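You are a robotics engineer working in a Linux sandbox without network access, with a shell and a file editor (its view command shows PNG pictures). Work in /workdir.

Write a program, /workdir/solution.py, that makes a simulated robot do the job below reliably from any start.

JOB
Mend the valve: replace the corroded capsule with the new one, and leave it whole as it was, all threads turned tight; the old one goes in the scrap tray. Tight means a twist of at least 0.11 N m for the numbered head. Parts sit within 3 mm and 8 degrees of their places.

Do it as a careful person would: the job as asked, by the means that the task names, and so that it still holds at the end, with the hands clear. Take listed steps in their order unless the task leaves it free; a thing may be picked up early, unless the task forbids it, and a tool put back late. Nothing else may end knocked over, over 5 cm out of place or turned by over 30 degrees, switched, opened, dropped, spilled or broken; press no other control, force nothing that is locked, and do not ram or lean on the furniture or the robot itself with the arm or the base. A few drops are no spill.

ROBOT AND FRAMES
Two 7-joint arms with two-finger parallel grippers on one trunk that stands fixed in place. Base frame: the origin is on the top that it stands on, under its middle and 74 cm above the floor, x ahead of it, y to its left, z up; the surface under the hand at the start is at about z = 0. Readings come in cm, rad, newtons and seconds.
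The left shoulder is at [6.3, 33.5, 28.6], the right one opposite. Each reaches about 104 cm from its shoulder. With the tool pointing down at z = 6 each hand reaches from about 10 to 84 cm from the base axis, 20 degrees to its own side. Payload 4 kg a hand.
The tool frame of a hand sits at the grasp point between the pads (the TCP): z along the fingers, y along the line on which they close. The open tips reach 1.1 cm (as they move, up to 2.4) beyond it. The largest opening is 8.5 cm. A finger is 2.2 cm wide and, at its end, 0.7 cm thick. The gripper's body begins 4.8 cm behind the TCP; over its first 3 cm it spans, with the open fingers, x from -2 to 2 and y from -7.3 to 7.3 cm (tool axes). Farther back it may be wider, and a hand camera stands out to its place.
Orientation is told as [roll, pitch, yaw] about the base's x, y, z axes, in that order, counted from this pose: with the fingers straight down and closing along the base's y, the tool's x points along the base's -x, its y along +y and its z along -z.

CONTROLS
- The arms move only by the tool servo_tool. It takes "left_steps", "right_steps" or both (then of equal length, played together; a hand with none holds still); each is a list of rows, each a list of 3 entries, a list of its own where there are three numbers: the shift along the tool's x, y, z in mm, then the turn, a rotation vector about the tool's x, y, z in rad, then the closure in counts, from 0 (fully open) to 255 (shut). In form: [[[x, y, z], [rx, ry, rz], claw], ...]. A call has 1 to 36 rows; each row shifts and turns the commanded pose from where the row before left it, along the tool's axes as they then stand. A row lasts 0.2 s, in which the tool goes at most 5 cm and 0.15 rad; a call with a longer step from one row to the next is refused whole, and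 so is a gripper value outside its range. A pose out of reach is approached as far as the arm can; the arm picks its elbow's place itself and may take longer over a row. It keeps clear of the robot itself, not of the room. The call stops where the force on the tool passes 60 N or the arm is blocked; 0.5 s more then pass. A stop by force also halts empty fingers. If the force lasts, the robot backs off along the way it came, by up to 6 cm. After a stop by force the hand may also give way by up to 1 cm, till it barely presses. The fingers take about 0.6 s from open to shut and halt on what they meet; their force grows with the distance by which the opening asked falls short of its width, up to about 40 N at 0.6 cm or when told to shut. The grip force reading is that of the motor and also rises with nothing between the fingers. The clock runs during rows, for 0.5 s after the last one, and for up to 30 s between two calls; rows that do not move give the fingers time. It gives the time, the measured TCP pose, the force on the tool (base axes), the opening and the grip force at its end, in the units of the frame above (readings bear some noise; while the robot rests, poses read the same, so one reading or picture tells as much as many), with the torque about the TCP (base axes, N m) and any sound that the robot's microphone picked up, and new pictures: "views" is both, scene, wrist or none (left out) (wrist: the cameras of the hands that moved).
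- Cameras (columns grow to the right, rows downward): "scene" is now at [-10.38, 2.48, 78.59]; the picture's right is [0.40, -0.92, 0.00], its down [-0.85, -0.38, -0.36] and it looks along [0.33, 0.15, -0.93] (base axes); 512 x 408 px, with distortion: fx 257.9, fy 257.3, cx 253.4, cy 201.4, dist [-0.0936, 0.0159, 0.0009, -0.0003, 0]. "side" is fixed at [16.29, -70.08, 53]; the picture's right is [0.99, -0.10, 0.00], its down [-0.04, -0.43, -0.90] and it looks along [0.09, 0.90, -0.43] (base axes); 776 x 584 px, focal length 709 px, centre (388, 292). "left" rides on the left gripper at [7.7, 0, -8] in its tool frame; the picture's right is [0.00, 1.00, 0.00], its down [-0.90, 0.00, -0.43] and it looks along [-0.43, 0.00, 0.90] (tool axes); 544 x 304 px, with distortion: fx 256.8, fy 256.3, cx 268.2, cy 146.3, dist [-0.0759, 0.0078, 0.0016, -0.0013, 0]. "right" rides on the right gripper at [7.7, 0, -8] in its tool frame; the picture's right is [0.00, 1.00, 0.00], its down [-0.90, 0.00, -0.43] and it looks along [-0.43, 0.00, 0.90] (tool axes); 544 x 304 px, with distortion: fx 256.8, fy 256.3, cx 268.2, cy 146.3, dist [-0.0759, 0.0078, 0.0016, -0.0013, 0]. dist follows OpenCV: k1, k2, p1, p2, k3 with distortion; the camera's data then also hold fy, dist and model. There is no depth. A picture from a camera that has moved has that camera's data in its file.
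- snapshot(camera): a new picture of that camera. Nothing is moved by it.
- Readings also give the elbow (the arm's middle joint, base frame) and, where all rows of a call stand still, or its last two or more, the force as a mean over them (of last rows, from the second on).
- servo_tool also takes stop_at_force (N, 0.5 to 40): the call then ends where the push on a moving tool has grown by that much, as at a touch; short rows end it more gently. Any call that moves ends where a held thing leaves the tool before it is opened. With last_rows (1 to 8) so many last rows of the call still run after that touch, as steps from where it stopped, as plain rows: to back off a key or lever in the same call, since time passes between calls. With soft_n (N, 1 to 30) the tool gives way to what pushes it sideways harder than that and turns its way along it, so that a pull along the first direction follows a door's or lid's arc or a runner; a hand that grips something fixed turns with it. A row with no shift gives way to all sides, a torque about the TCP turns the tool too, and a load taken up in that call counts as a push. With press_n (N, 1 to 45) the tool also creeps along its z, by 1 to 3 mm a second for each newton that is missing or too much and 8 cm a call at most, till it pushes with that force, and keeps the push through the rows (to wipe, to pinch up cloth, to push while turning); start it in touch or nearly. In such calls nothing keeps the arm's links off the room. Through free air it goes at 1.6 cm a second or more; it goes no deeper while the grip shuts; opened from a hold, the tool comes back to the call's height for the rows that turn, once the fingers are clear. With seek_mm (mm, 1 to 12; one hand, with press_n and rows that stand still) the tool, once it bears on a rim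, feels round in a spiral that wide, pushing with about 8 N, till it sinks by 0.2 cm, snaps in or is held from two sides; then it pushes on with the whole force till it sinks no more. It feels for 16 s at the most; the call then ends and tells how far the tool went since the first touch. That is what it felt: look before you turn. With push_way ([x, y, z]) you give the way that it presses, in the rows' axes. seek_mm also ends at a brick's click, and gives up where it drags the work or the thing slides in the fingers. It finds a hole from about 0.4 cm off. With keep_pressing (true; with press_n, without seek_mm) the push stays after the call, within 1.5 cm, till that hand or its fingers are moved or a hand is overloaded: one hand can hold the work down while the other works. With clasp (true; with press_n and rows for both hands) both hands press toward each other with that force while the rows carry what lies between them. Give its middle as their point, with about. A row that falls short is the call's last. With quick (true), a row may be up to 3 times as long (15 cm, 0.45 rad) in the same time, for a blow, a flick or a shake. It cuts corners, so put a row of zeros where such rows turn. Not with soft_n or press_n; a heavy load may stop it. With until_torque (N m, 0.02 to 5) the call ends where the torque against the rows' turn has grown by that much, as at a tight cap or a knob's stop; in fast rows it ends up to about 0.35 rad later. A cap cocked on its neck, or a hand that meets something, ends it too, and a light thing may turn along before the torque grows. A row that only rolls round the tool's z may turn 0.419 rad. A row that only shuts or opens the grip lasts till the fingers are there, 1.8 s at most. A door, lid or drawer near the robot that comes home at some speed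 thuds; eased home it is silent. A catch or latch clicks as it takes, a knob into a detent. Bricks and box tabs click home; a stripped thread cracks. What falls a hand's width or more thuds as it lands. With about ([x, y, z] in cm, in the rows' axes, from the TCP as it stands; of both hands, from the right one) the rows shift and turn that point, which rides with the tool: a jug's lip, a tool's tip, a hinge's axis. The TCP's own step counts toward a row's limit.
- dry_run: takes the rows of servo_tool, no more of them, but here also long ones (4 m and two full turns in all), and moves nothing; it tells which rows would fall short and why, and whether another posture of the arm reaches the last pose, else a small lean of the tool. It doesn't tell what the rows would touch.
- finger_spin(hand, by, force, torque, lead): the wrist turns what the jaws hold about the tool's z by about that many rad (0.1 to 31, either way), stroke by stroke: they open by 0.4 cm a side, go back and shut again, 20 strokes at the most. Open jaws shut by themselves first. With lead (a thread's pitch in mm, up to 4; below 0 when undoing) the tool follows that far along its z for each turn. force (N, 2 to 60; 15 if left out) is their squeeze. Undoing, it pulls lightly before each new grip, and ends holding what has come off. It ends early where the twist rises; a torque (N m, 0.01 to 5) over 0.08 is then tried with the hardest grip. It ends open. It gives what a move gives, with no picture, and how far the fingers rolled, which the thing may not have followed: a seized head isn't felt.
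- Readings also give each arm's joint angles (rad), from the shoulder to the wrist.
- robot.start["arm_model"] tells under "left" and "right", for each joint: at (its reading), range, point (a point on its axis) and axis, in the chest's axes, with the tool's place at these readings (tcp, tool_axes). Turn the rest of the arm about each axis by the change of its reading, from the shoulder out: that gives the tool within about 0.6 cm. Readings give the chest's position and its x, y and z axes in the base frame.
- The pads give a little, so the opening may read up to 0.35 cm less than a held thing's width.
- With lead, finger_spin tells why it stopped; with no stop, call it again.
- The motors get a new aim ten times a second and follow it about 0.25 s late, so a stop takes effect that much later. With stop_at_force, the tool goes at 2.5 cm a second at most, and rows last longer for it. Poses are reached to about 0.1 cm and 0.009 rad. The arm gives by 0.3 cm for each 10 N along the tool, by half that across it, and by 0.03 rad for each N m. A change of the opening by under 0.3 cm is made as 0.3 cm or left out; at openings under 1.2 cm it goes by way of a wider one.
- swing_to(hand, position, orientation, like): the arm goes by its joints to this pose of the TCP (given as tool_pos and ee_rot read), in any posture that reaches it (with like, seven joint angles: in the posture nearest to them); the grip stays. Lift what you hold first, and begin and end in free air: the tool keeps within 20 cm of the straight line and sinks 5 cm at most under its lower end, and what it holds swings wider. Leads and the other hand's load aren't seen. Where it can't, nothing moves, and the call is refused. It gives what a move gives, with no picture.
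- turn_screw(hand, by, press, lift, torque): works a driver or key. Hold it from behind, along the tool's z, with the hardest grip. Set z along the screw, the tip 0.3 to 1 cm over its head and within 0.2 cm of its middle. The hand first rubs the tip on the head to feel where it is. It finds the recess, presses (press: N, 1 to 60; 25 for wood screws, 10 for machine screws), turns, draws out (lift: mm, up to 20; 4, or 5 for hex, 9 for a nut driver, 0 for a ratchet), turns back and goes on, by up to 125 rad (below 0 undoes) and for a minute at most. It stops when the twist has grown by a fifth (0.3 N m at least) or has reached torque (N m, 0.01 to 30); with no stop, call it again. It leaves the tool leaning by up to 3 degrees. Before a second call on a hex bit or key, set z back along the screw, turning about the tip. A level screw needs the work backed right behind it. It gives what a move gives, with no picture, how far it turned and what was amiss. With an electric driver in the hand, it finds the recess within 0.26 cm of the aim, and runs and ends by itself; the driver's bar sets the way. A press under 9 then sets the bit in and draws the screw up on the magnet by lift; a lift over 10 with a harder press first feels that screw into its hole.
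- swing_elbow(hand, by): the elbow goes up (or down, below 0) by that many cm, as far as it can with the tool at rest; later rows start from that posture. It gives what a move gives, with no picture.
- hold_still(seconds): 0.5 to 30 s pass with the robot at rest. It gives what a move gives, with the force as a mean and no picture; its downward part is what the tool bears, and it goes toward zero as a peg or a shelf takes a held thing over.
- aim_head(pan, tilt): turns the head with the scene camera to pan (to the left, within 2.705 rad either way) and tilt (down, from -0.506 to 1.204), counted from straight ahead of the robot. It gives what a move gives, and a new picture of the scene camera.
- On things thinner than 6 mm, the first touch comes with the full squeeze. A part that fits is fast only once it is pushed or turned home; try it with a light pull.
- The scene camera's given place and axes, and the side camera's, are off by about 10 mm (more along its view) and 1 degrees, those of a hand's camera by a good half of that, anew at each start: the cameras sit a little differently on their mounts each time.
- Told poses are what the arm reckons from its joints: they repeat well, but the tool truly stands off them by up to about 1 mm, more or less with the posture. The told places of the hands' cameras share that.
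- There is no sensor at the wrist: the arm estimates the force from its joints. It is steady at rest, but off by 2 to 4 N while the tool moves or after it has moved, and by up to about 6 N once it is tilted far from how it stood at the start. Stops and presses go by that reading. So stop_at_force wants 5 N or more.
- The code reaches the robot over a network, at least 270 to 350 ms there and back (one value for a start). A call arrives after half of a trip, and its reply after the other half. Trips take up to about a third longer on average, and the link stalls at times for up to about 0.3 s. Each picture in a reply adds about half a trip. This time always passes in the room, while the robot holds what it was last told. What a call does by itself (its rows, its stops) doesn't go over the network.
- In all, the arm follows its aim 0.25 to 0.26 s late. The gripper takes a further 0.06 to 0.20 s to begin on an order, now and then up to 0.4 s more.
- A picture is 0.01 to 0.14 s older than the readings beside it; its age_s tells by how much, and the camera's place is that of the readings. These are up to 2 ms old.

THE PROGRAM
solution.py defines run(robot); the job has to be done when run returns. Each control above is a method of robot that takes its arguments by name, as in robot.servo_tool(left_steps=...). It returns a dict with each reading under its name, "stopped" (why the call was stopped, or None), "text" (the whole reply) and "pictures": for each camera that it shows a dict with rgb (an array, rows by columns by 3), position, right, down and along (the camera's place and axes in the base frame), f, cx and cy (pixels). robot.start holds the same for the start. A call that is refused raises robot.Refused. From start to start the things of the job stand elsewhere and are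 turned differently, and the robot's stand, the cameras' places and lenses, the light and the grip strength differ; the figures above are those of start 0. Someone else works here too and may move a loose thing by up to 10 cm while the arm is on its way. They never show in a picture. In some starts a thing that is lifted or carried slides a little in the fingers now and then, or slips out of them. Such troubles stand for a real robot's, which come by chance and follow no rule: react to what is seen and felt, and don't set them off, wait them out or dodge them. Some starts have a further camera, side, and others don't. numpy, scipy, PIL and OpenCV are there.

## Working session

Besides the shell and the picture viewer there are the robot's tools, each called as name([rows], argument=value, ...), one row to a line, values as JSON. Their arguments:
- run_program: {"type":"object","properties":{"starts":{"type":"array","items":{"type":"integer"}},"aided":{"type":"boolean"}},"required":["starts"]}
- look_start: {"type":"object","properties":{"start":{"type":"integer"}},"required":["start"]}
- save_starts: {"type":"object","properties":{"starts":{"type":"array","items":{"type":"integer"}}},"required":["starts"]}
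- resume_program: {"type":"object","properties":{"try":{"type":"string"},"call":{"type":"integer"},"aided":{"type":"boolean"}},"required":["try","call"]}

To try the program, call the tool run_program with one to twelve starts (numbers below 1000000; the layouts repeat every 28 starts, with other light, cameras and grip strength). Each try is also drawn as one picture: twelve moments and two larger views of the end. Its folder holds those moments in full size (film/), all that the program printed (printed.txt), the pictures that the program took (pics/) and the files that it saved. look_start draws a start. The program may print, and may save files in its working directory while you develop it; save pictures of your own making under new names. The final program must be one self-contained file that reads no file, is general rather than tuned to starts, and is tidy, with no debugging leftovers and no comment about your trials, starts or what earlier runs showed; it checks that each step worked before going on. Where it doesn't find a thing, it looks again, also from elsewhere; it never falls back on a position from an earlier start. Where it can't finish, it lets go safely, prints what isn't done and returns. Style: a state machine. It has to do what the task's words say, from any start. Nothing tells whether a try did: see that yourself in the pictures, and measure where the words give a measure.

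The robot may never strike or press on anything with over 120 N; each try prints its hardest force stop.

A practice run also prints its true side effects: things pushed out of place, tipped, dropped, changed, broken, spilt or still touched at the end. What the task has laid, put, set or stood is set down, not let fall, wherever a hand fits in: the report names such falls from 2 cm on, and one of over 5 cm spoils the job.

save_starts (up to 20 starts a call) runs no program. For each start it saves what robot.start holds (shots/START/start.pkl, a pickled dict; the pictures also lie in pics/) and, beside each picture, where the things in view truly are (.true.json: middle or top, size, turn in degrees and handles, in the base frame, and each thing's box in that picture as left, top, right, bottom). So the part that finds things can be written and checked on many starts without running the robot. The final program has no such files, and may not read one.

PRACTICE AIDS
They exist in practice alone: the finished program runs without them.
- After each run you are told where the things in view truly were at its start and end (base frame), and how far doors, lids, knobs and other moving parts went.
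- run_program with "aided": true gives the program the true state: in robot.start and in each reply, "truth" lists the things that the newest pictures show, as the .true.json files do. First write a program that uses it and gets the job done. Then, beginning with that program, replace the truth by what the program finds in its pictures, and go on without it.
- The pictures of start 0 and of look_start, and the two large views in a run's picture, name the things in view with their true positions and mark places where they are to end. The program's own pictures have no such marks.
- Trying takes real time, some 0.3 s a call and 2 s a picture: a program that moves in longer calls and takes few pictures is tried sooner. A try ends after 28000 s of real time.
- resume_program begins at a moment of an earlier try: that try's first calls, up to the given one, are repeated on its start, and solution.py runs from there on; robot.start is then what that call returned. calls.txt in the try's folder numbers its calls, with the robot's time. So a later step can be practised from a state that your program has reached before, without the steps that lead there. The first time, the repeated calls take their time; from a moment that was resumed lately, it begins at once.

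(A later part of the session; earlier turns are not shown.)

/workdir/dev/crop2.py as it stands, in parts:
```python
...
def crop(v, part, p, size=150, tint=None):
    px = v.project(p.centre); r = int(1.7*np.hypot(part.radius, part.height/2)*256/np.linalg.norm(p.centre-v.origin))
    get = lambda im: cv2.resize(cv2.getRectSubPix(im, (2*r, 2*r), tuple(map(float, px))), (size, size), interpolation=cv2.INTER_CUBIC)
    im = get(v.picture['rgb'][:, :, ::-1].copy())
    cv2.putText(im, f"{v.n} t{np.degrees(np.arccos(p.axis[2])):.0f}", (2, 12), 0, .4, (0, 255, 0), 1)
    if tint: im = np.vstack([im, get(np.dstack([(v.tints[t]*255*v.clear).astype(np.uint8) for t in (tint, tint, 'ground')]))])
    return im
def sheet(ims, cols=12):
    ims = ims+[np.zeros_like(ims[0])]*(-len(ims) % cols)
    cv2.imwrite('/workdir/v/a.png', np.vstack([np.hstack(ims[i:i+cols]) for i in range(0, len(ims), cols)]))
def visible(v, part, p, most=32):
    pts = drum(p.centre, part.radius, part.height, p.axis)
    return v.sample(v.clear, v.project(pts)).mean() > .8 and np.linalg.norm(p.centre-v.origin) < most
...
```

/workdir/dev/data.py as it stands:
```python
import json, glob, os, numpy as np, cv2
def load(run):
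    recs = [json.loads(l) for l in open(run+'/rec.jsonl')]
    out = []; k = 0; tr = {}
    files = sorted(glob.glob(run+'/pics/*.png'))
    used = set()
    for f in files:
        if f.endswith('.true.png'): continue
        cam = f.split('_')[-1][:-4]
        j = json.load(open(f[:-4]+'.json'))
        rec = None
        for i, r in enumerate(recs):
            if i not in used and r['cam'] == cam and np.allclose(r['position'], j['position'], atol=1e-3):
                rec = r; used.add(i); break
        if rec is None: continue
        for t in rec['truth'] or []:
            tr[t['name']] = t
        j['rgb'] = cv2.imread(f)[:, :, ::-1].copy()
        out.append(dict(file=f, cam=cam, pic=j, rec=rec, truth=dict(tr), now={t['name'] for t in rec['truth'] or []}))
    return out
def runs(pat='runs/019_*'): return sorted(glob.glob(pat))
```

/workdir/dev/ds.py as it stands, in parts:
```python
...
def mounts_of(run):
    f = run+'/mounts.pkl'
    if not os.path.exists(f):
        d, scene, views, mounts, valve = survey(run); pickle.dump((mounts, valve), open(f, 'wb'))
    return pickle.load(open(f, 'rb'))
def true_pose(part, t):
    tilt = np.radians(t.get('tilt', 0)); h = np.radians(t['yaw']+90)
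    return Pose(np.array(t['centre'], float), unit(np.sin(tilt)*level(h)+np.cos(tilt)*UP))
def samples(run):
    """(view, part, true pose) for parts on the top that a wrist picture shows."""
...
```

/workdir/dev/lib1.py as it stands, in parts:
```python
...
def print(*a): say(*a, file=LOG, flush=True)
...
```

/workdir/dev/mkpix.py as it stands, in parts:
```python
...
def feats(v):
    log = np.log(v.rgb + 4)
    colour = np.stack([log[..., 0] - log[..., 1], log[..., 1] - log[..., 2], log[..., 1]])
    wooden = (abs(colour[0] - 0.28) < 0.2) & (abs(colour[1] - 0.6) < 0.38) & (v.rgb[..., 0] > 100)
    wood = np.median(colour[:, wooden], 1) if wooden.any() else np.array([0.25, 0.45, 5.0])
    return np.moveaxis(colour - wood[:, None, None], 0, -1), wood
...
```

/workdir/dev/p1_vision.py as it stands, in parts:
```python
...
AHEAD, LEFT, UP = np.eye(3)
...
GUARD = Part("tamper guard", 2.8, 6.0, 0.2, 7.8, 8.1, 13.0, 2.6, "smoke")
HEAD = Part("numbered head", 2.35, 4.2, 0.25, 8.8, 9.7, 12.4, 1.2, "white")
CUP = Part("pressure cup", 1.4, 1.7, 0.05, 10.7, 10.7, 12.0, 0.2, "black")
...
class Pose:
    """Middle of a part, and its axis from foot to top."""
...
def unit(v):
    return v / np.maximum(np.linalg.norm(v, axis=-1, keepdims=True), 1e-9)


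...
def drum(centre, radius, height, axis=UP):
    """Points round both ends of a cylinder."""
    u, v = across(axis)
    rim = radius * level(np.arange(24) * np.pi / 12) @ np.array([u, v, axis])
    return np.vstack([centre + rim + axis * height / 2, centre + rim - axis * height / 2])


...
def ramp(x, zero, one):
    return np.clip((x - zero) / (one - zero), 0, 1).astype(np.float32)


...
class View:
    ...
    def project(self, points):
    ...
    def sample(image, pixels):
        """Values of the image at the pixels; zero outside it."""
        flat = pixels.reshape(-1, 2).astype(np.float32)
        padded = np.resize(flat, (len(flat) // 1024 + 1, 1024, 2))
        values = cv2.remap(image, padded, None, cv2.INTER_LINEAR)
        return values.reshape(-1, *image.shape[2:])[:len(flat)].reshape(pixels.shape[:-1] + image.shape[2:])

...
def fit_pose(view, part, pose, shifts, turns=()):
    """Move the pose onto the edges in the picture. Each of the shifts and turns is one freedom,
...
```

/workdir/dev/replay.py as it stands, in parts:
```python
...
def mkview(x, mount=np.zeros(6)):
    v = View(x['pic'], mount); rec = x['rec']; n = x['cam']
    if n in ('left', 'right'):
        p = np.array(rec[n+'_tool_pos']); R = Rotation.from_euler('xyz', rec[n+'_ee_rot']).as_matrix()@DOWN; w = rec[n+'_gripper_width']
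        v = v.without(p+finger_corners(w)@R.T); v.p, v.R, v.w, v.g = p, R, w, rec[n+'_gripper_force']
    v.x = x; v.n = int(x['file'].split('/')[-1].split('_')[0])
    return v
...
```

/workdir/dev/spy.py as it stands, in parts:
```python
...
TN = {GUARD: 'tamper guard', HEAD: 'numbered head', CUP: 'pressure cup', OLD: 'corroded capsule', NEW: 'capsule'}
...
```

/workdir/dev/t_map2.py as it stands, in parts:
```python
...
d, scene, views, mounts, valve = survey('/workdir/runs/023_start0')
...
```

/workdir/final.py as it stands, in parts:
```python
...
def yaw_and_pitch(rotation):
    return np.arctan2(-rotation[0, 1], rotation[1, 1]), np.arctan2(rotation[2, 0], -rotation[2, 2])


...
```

View /workdir/start0/pics/000_side.png

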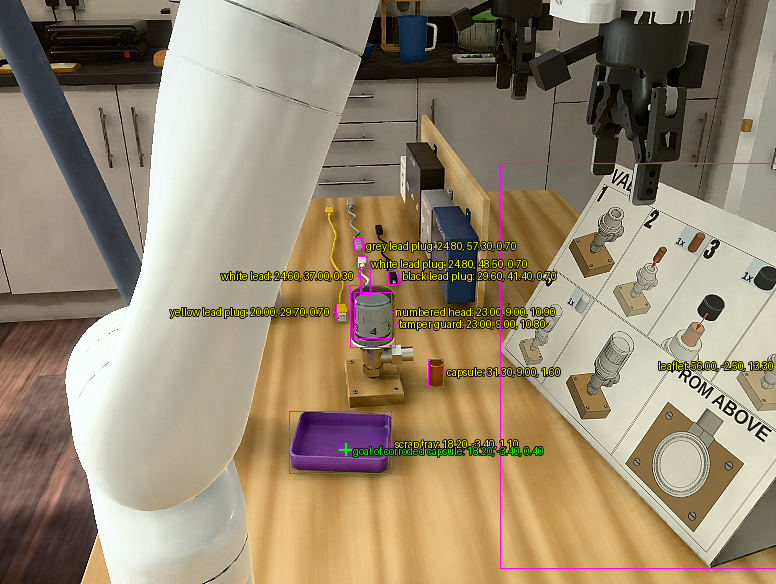

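```bash
cd /workdir/dev && cat replay.py && cat > t_hol.py <<'EOF'
from crop2 import *
rows = []
for run in sorted(glob.glob('/workdir/runs/02[3-7]_*')):
    cnt = Counter()
    try:
      for v, part, p in samples(run):
        if part not in (HEAD, CUP, GUARD) or not visible(v, part, p, 40): continue
        if np.linalg.norm(np.cross(v.valve+[0, 0, 8]-v.origin, unit(p.centre-v.origin))) < 6: continue
        tilt = int(round(np.degrees(np.arccos(p.axis[2]))/90))*90
        key = part.name, tilt, tuple(np.round(p.centre/2)); cnt[key] += 1
        if cnt[key] > 6: continue
        rows.append((run[-11:], v.n, part.name, tilt, crop(v, part, p, 110)))
    except Exception as e: print(run, repr(e)[:80])
pickle.dump(rows, open('hol.pkl', 'wb'))
print(Counter((r[2], r[3]) for r in rows))
EOF
python t_hol.py
```

```text
import sys, time; sys.path.insert(0, '/workdir/dev')
from data import *
exec(open('/workdir/final.py').read())
np.set_printoptions(precision=2, suppress=True, linewidth=200)
TN = {GUARD: 'tamper guard', HEAD: 'numbered head', CUP: 'pressure cup', OLD: 'corroded capsule', NEW: 'capsule'}
def mkview(x, mount=np.zeros(6)):
    v = View(x['pic'], mount); rec = x['rec']; n = x['cam']
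    if n in ('left', 'right'):
        p = np.array(rec[n+'_tool_pos']); R = Rotation.from_euler('xyz', rec[n+'_ee_rot']).as_matrix()@DOWN; w = rec[n+'_gripper_width']
        v = v.without(p+finger_corners(w)@R.T); v.p, v.R, v.w, v.g = p, R, w, rec[n+'_gripper_force']
    v.x = x; v.n = int(x['file'].split('/')[-1].split('_')[0])
    return v
def survey(run):
    d = [x for x in load(run) if not x['file'].split('/')[-1].startswith('000')]
    scene = mkview([x for x in d if x['cam'] == 'scene'][0])
    around = find_guard(scene, [25, 0], 30, .6)[1].centre
    mounts, views = {}, []
    for side in ('left', 'right'):
        vs = [mkview(x) for x in d if x['cam'] == side][:8]
        g = find_guard(vs[0], around, 6, .3)[1].centre
        mounts[side], valve, mis = calibrate(vs[1:], g); vs[0].remount(mounts[side]); views += vs
    return d, scene, views, mounts, valve
Counter({('numbered head', 0): 75, ('tamper guard', 0): 66, ('numbered head', 90): 40, ('pressure cup', 0): 35, ('pressure cup', 90): 29, ('tamper guard', 90): 28, ('pressure cup', 180): 21, ('tamper guard', 180): 6})
```

```bash
cd /workdir/dev && cat > t_hol2.py <<'EOF'
from crop2 import *
rows = pickle.load(open('hol.pkl', 'rb'))
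ims = []
for name, tilt, k in (('tamper guard', 0, 12), ('tamper guard', 180, 12), ('tamper guard', 90, 24), ('pressure cup', 0, 12), ('pressure cup', 180, 12), ('pressure cup', 90, 12), ('numbered head', 90, 12)):
    s = [r[4] for r in rows if r[2] == name and r[3] == tilt]
    s = [s[i] for i in np.unique(np.linspace(0, len(s)-1, k).astype(int))]
    ims += s+[np.zeros_like(s[0])]*(k-len(s))
sheet(ims)
EOF
python t_hol2.py; python - <<'EOF'
import pickle, glob, numpy as np
s = pickle.load(open(sorted(glob.glob('/workdir/shots/*/start.pkl'))[0], 'rb'))
m = s['arm_model']['right']
for k, v in m.items(): print(k, v if k != 'joints' else [(j['point'], j['range']) for j in v])
EOF
```

```text
at [0.33528, 0.40282, -0.36338, 1.30219, 0.14085, 1.46136, 2.45428]
range [[-3.05433, 3.05433], [-2.19911, 2.19911], [-3.05433, 3.05433], [0.03491, 2.53073], [-3.05433, 3.05433], [-2.04204, 2.04204], [-3.05433, 3.05433]]
point [[6.0, -33.0, -12.83], [6.18, -33.51, 0.0], [14.18, -31.4, 19.36], [21.57, -28.19, 38.8], [37.19, -14.55, 36.61], [45.32, -7.86, 35.46], [45.32, -7.84, 18.71]]
axis [[0.0, 0.0, 1.0], [-0.329, 0.9443, 0.0], [-0.3702, -0.129, -0.9199], [-0.6163, 0.7751, 0.1393], [-0.7684, -0.6306, 0.1091], [-0.6344, 0.773, -0.0002], [-0.0003, 0.0001, 1.0]]
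slides [False, False, False, False, False, False, False]
tcp [45.32, -7.84, 4.51]
tool_axes [[-1.0, 0.0, -0.0003], [0.0, 1.0, -0.0001], [0.0003, -0.0001, -1.0]]
```

View /workdir/v/a.png

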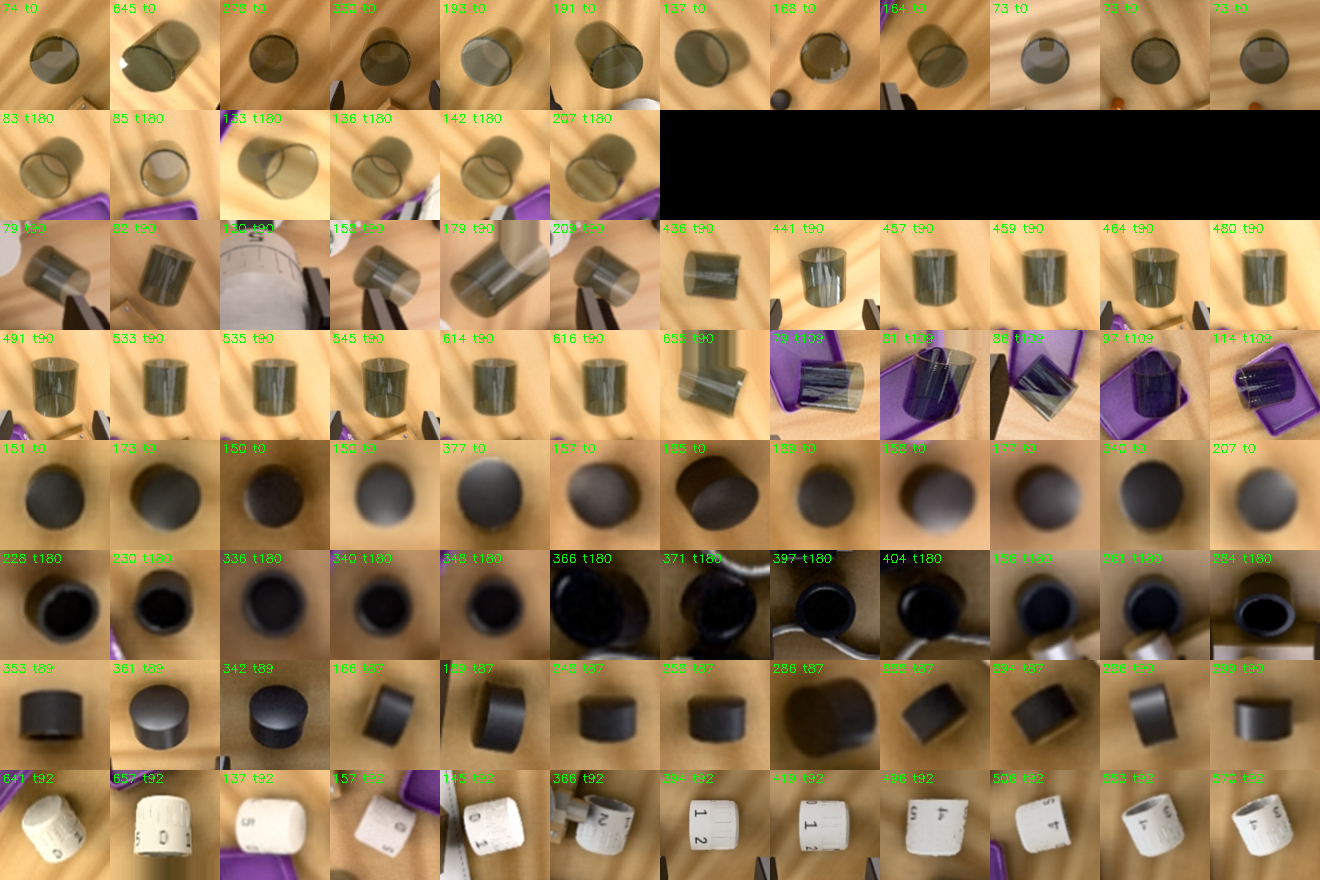

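```bash
cd /workdir/dev && cat > mkset.py <<'EOF'
# groups of views of one part at one place, kept for offline tests
from crop2 import *
groups = {}
for run in sorted(sum((glob.glob('/workdir/runs/'+p) for p in sys.argv[1:]), [])):
    for v, part, p in samples(run):
        if np.linalg.norm(p.centre-v.origin) > 45 or v.sample(v.clear, v.project(p.centre[None]))[0] < .5: continue
        key = run.split('/')[-1], part.name, tuple(np.round(p.centre, 0)), round(p.axis[2], 1)
        groups.setdefault(key, []).append((v.n, p.centre, p.axis, v.p, yaw_and_pitch(v.R)))
pickle.dump(groups, open('groups.pkl', 'wb'))
print(len(groups))
EOF
python mkset.py '02[3-7]_*' && cat > gs.py <<'EOF'
from crop2 import *
import functools
GROUPS = pickle.load(open('/workdir/dev/groups.pkl', 'rb'))
PARTS = {p.name: p for p in TN}
@functools.lru_cache(2)
def recs(run): return {int(x['file'].split('/')[-1].split('_')[0]): x for x in load('/workdir/runs/'+run) if x['cam'] in ('left', 'right')}
def getview(run, n):
    x = recs(run)[n]; mounts, valve = mounts_of('/workdir/runs/'+run); v = mkview(x, mounts[x['cam']]); v.valve = valve
    return v
EOF
cat > t_hol3.py <<'EOF'
from gs import *
for (run, name, c, az), vs in GROUPS.items():
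    part = PARTS[name]
    if part not in (HEAD, CUP, GUARD) or (az > .9 and run[:3] != '026') or len(vs) < 2: continue
    out = []
    for n, centre, axis, p, yp in [vs[i] for i in np.unique(np.linspace(0, len(vs)-1, 7).astype(int))]:
        v = getview(run, n); pose = Pose(centre, axis)
        if not visible(v, part, pose, 36) or np.linalg.norm(np.cross(v.valve+[0, 0, 8]-v.origin, unit(centre-v.origin))) < 5.5: continue
        pose = fit_pose(v, part, pose, [.2*AHEAD, .2*LEFT])[1]
        if part is GUARD:
            vals, cs = [], []
            for s in (1, -1):
                face = pose.centre+s*axis*part.height/2; e = unit(v.origin-face); cos = s*e@axis; cs.append(abs(cos))
                w = -np.sign(cos)*unit(e-(e@axis)*axis); u = np.cross(axis, w)
                pts = face+part.radius*np.array([a*w+b*u for a in (.45, .6, .75) for b in (-.3, 0, .3)])
                rgb = v.sample(v.rgb, v.project(pts)); vals.append(np.median(rgb[:, 0]-rgb[:, 2]))
            out.append(f'{min(cs):.2f}:{vals[0]:.0f}/{vals[1]:.0f}')
        else:
            s = np.sign((v.origin-pose.centre)@axis); face = pose.centre+s*axis*part.height/2; cos = s*unit(v.origin-face)@axis
            if cos < .15: continue
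            b, r = (np.median(v.sample(v.rgb, v.project(drum(face, k*part.radius, 0, axis))))+4 for k in (.4, .88))
            out.append(f'{s*cos:.2f}:{b:.0f}/{r:.0f}')
    if out: print(run[-7:], name[:5], az, ' '.join(out))
EOF
python t_hol3.py | sort -k2,3
```

```text
109
_start0 numbe -0.0 -0.24:200/188 -0.36:192/188
_start2 numbe -0.0 -0.63:243/224 -0.24:258/228
_start3 numbe -0.0 -0.18:84/109 -0.36:48/77 -0.36:55/94
_start3 numbe -0.0 -0.23:97/165 -0.18:105/162 -0.19:111/173 -0.19:102/159 -0.19:108/161 -0.18:97/149
_start3 numbe -0.0 -0.24:117/183 -0.19:102/168 -0.37:100/178
start21 numbe -0.0 -0.23:244/233 0.32:97/117 0.33:95/113
_start0 numbe 1.0 0.96:224/207 0.83:258/245 0.85:216/204
_start4 numbe 1.0 0.95:228/216 0.85:228/219
_start5 numbe 1.0 0.96:243/223 0.96:231/220 0.95:241/226 0.83:204/204
_start7 numbe 1.0 0.96:249/236 0.82:247/226 0.85:237/224
start18 numbe 1.0 0.95:223/207 0.77:259/255 0.76:258/253 0.76:258/257 0.85:229/233
_start1 press -1.0 -1.00:23/50 -0.97:13/47 -0.97:12/43 -0.97:11/40 -0.67:4/47
start10 press -1.0 -0.89:5/13 -0.89:5/12 -0.92:4/19
start11 press -1.0 -0.97:14/47
start18 press -1.0 -0.87:8/55 -0.88:7/45 -0.97:9/46
_start3 press 0.0 -0.17:29/67 0.24:44/56 0.24:48/60 0.76:26/26 0.75:25/25
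start10 press 0.0 0.18:12/33 -0.73:43/39
start18 press 0.0 0.76:65/63
_start2 press 0.1 -0.21:17/41 -0.21:19/45 -0.25:16/50 0.16:59/52 0.53:31/34
_start2 press 0.1 0.16:56/44 0.17:57/46
_start2 press 0.1 0.30:46/52 0.30:48/53 0.83:25/28 0.29:48/52 0.82:27/31
_start0 press 1.0 0.96:49/47 0.97:50/48
_start4 press 1.0 0.96:55/57 0.94:81/65 0.76:48/50 0.91:79/63 0.97:62/63
_start5 press 1.0 0.96:50/55 0.96:48/56
_start7 press 1.0 0.96:68/63 0.96:68/62
start18 press 1.0 0.99:60/54 0.97:64/70
_start8 tampe -0.3 0.23:-29/48 0.52:-26/-11 0.01:-27/24 0.23:-27/46
_start6 tampe -1.0 0.82:63/68 0.79:61/82 0.82:65/70 0.76:54/74 0.95:86/75 0.86:76/67
_start1 tampe 0.0 0.33:56/66 0.33:55/64 0.33:57/66
_start6 tampe 0.0 0.01:65/85 0.07:61/95 0.32:54/29
_start6 tampe 0.0 0.14:78/90
_start6 tampe 0.0 0.18:75/51 0.18:82/59 0.18:64/45 0.18:73/48 0.19:81/57 0.19:69/48 0.19:71/47
_start6 tampe 0.0 0.19:74/47 0.18:75/51 0.30:69/44
_start0 tampe 1.0 0.95:37/96 0.82:42/69 0.82:41/69 0.88:29/80 0.97:40/49 0.87:43/85
_start4 tampe 1.0 0.95:51/98 0.97:50/62 0.77:47/86 0.87:48/88
_start5 tampe 1.0 0.95:47/98 0.70:35/11 0.78:48/78 0.70:52/79 0.86:40/81
_start7 tampe 1.0 0.95:48/94 0.96:19/55 0.87:48/90
start18 tampe 1.0 0.95:38/86 0.71:31/62 0.73:33/68 0.70:32/66 0.71:32/64 0.86:35/73
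start21 tampe 1.0 0.95:23/84 0.80:41/65 0.80:34/63 0.67:22/59
```

```bash
cd /workdir/dev && cat > t_tint.py <<'EOF'
from gs import *
from mkfe import feats
out = pickle.load(open('pix.pkl', 'rb'))
def old(r, y, l): return ramp(l, -0.55, -0.95) * ramp(r, 0.34, 0.24) * ramp(y, -0.85, -0.7)
def new(r, y, l, a=-.45, b=-.75, k=1.7): return ramp(l+k*y, a, b)*ramp(l, -.1, -.35)*ramp(r, 0.34, 0.24) * ramp(y, -0.85, -0.7)
def new2(r, y, l): return ramp(l+1.7*y, -.7, -1.1)*ramp(l, -.1, -.35)*ramp(r, 0.34, 0.24) * ramp(y, -0.85, -0.7)
def new3(r, y, l): return ramp(l+1.2*y, -.6, -1.0)*ramp(r, 0.34, 0.24) * ramp(y, -0.85, -0.7)
def g0(r, y, l):
    rust = r + 0.15*np.clip(l, -.7, 1)
    return ramp(abs(rust), 0.11, 0.06) * ramp(y, -0.26, -0.16)* ramp(y + 0.6 * l, 0.45, 0.25) * ramp(l, -0.85, -0.6)
def g1(r, y, l):
    rust = r + 0.15*np.clip(l, -.7, 1)
    return ramp(abs(rust), 0.14, 0.08) * ramp(y, -0.26, -0.16)* ramp(y + 0.6 * l, 0.45, 0.25) * ramp(l+1.2*y, -1.0, -0.6)
by = {}
for run, n, name, az, wood, a, b in out:
    if name == 'pressure cup': by.setdefault((run, round(az)), []).append([[f(*x.T).mean() for x in (a, b)] for f in (old, new, new2, new3, g0, g1)])
for k, v in by.items(): print(k, len(v), ' | '.join(f'{a:.2f} {b:.2f}' for a, b in np.mean(v, 0)))
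for run, n in (('027_start8', 81), ('027_start8', 97), ('027_start8', 114)):
    v = getview(run, n); f, wood = feats(v); t = v.x['truth']['tamper guard']; p = true_pose(GUARD, t)
    m = np.zeros(f.shape[:2], np.uint8); cv2.fillConvexPoly(m, cv2.convexHull(np.round(v.project(drum(p.centre, 2.2, 4, p.axis))).astype(np.int32)), 1)
    pur = v.tints['purple'] > .5; bl = f[..., 1] < -.6
    print(run, n, 'in', np.percentile(f[(m > 0) & bl], [10, 50, 90], axis=0).T.round(2).tolist(), 'tray', np.percentile(f[(cv2.dilate(m, np.ones((21, 21))) == 0) & pur], [5, 50, 90], axis=0).T.round(2).tolist())
for run in ('026_start0', '026_start4', '026_start5', '026_start7', '026_start18', '026_start21', '027_start1', '027_start2'):
    ns = sorted(recs(run))[2:14:4]
    for n in ns[:2]:
        v = getview(run, n); f, wood = feats(v); pur = ndimage.binary_erosion(v.tints['purple'] > .5, iterations=2)
        if pur.sum() > 500: print(run, n, np.percentile(f[pur], [5, 50, 90], axis=0).T.round(2).tolist())
EOF
sed -n '1,8p' mkpix.py | head -7 > mkfe.py; python t_tint.py
```

```text
('/026_start0', 1) 3 0.87 0.00 | 0.91 0.00 | 0.86 0.00 | 0.88 0.00 | 0.00 1.00 | 0.06 1.00
('026_start18', -1) 3 0.96 0.06 | 0.91 0.03 | 0.89 0.00 | 0.91 0.00 | 0.01 0.93 | 0.05 1.00
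('026_start18', 0) 3 0.82 0.03 | 0.95 0.00 | 0.90 0.00 | 0.91 0.00 | 0.02 0.97 | 0.05 1.00
('026_start18', 1) 2 0.82 0.03 | 0.97 0.00 | 0.92 0.00 | 0.93 0.00 | 0.01 0.97 | 0.03 1.00
('/026_start4', 1) 11 0.76 0.00 | 0.90 0.00 | 0.84 0.00 | 0.86 0.00 | 0.01 1.00 | 0.09 1.00
('/026_start5', 1) 3 0.92 0.00 | 0.91 0.00 | 0.84 0.00 | 0.88 0.00 | 0.01 1.00 | 0.09 1.00
('/026_start7', 1) 2 0.80 0.00 | 0.95 0.00 | 0.89 0.00 | 0.90 0.00 | 0.01 1.00 | 0.06 1.00
('/027_start1', 1) 11 0.65 0.00 | 0.84 0.01 | 0.78 0.00 | 0.80 0.00 | 0.01 0.99 | 0.06 0.99
('/027_start1', -1) 12 0.85 0.07 | 0.87 0.01 | 0.85 0.00 | 0.86 0.01 | 0.01 0.85 | 0.02 0.92
('027_start10', 0) 3 0.73 0.08 | 0.85 0.00 | 0.81 0.00 | 0.83 0.00 | 0.06 0.91 | 0.07 1.00
('027_start10', -1) 12 0.87 0.35 | 0.86 0.16 | 0.83 0.11 | 0.86 0.14 | 0.00 0.47 | 0.03 0.71
('027_start11', -1) 10 0.75 0.25 | 0.71 0.06 | 0.67 0.00 | 0.70 0.03 | 0.01 0.61 | 0.08 0.83
('/027_start2', 0) 29 0.90 0.10 | 0.79 0.01 | 0.74 0.01 | 0.80 0.01 | 0.02 0.88 | 0.15 0.99
('/027_start3', 0) 12 0.75 0.00 | 0.71 0.00 | 0.63 0.00 | 0.69 0.00 | 0.02 1.00 | 0.15 1.00
('/027_start3', 1) 2 0.91 0.00 | 0.95 0.00 | 0.92 0.00 | 0.94 0.00 | 0.02 1.00 | 0.06 1.00
('/027_start6', 1) 3 0.55 0.00 | 0.86 0.00 | 0.77 0.00 | 0.79 0.00 | 0.05 0.97 | 0.09 0.99
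027_start8 81 in [[-0.22, -0.01, 0.53], [-1.61, -0.97, -0.71], [-2.21, -1.56, -1.22]] tray [[0.05, 0.1, 0.54], [-1.86, -0.87, -0.81], [-2.15, -0.58, -0.44]]
027_start8 97 in [[-0.07, 0.1, 0.48], [-1.49, -1.1, -0.84], [-2.06, -1.7, -1.37]] tray [[0.04, 0.14, 0.45], [-1.73, -0.92, -0.82], [-3.31, -0.72, -0.55]]
027_start8 114 in [[-0.08, 0.12, 0.43], [-1.58, -1.15, -0.77], [-2.2, -1.79, -1.22]] tray [[0.07, 0.24, 0.67], [-1.67, -1.01, -0.85], [-1.87, -0.85, -0.57]]
026_start0 11 [[0.14, 0.21, 0.78], [-2.13, -0.98, -0.91], [-2.56, -0.79, -0.6]]
026_start0 23 [[0.17, 0.24, 1.14], [-2.13, -1.04, -0.96], [-2.56, -0.78, -0.61]]
026_start4 11 [[0.1, 0.15, 0.57], [-1.94, -0.88, -0.83], [-2.37, -0.61, -0.5]]
026_start4 24 [[0.1, 0.16, 1.36], [-2.3, -0.91, -0.85], [-2.75, -0.65, -0.48]]
026_start5 11 [[0.21, 0.29, 0.78], [-1.78, -1.07, -1.01], [-1.97, -0.87, -0.65]]
026_start5 23 [[0.21, 0.28, 0.89], [-1.89, -1.08, -1.02], [-2.35, -0.86, -0.64]]
026_start7 11 [[0.16, 0.2, 0.45], [-1.82, -0.9, -0.87], [-2.21, -0.64, -0.52]]
026_start7 23 [[0.18, 0.23, 1.04], [-2.18, -0.93, -0.88], [-2.62, -0.65, -0.5]]
026_start18 11 [[0.24, 0.36, 0.96], [-2.2, -1.19, -1.12], [-2.64, -1.05, -0.8]]
026_start18 24 [[0.28, 0.41, 1.15], [-2.2, -1.24, -1.15], [-2.6, -1.12, -0.78]]
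026_start21 12 [[0.31, 0.39, 0.62], [-1.54, -1.22, -1.15], [-1.63, -1.04, -0.85]]
026_start21 24 [[0.2, 0.43, 0.73], [-1.72, -1.28, -1.18], [-1.75, -1.12, -0.88]]
027_start1 12 [[0.2, 0.24, 0.65], [-1.68, -1.05, -1.01], [-1.71, -0.75, -0.57]]
027_start1 24 [[0.15, 0.24, 0.78], [-1.9, -1.09, -0.98], [-2.05, -0.73, -0.56]]
027_start2 11 [[0.2, 0.32, 0.59], [-2.04, -1.25, -1.16], [-2.42, -0.84, -0.67]]
027_start2 23 [[0.23, 0.37, 1.16], [-2.46, -1.31, -1.2], [-2.59, -0.89, -0.58]]
```

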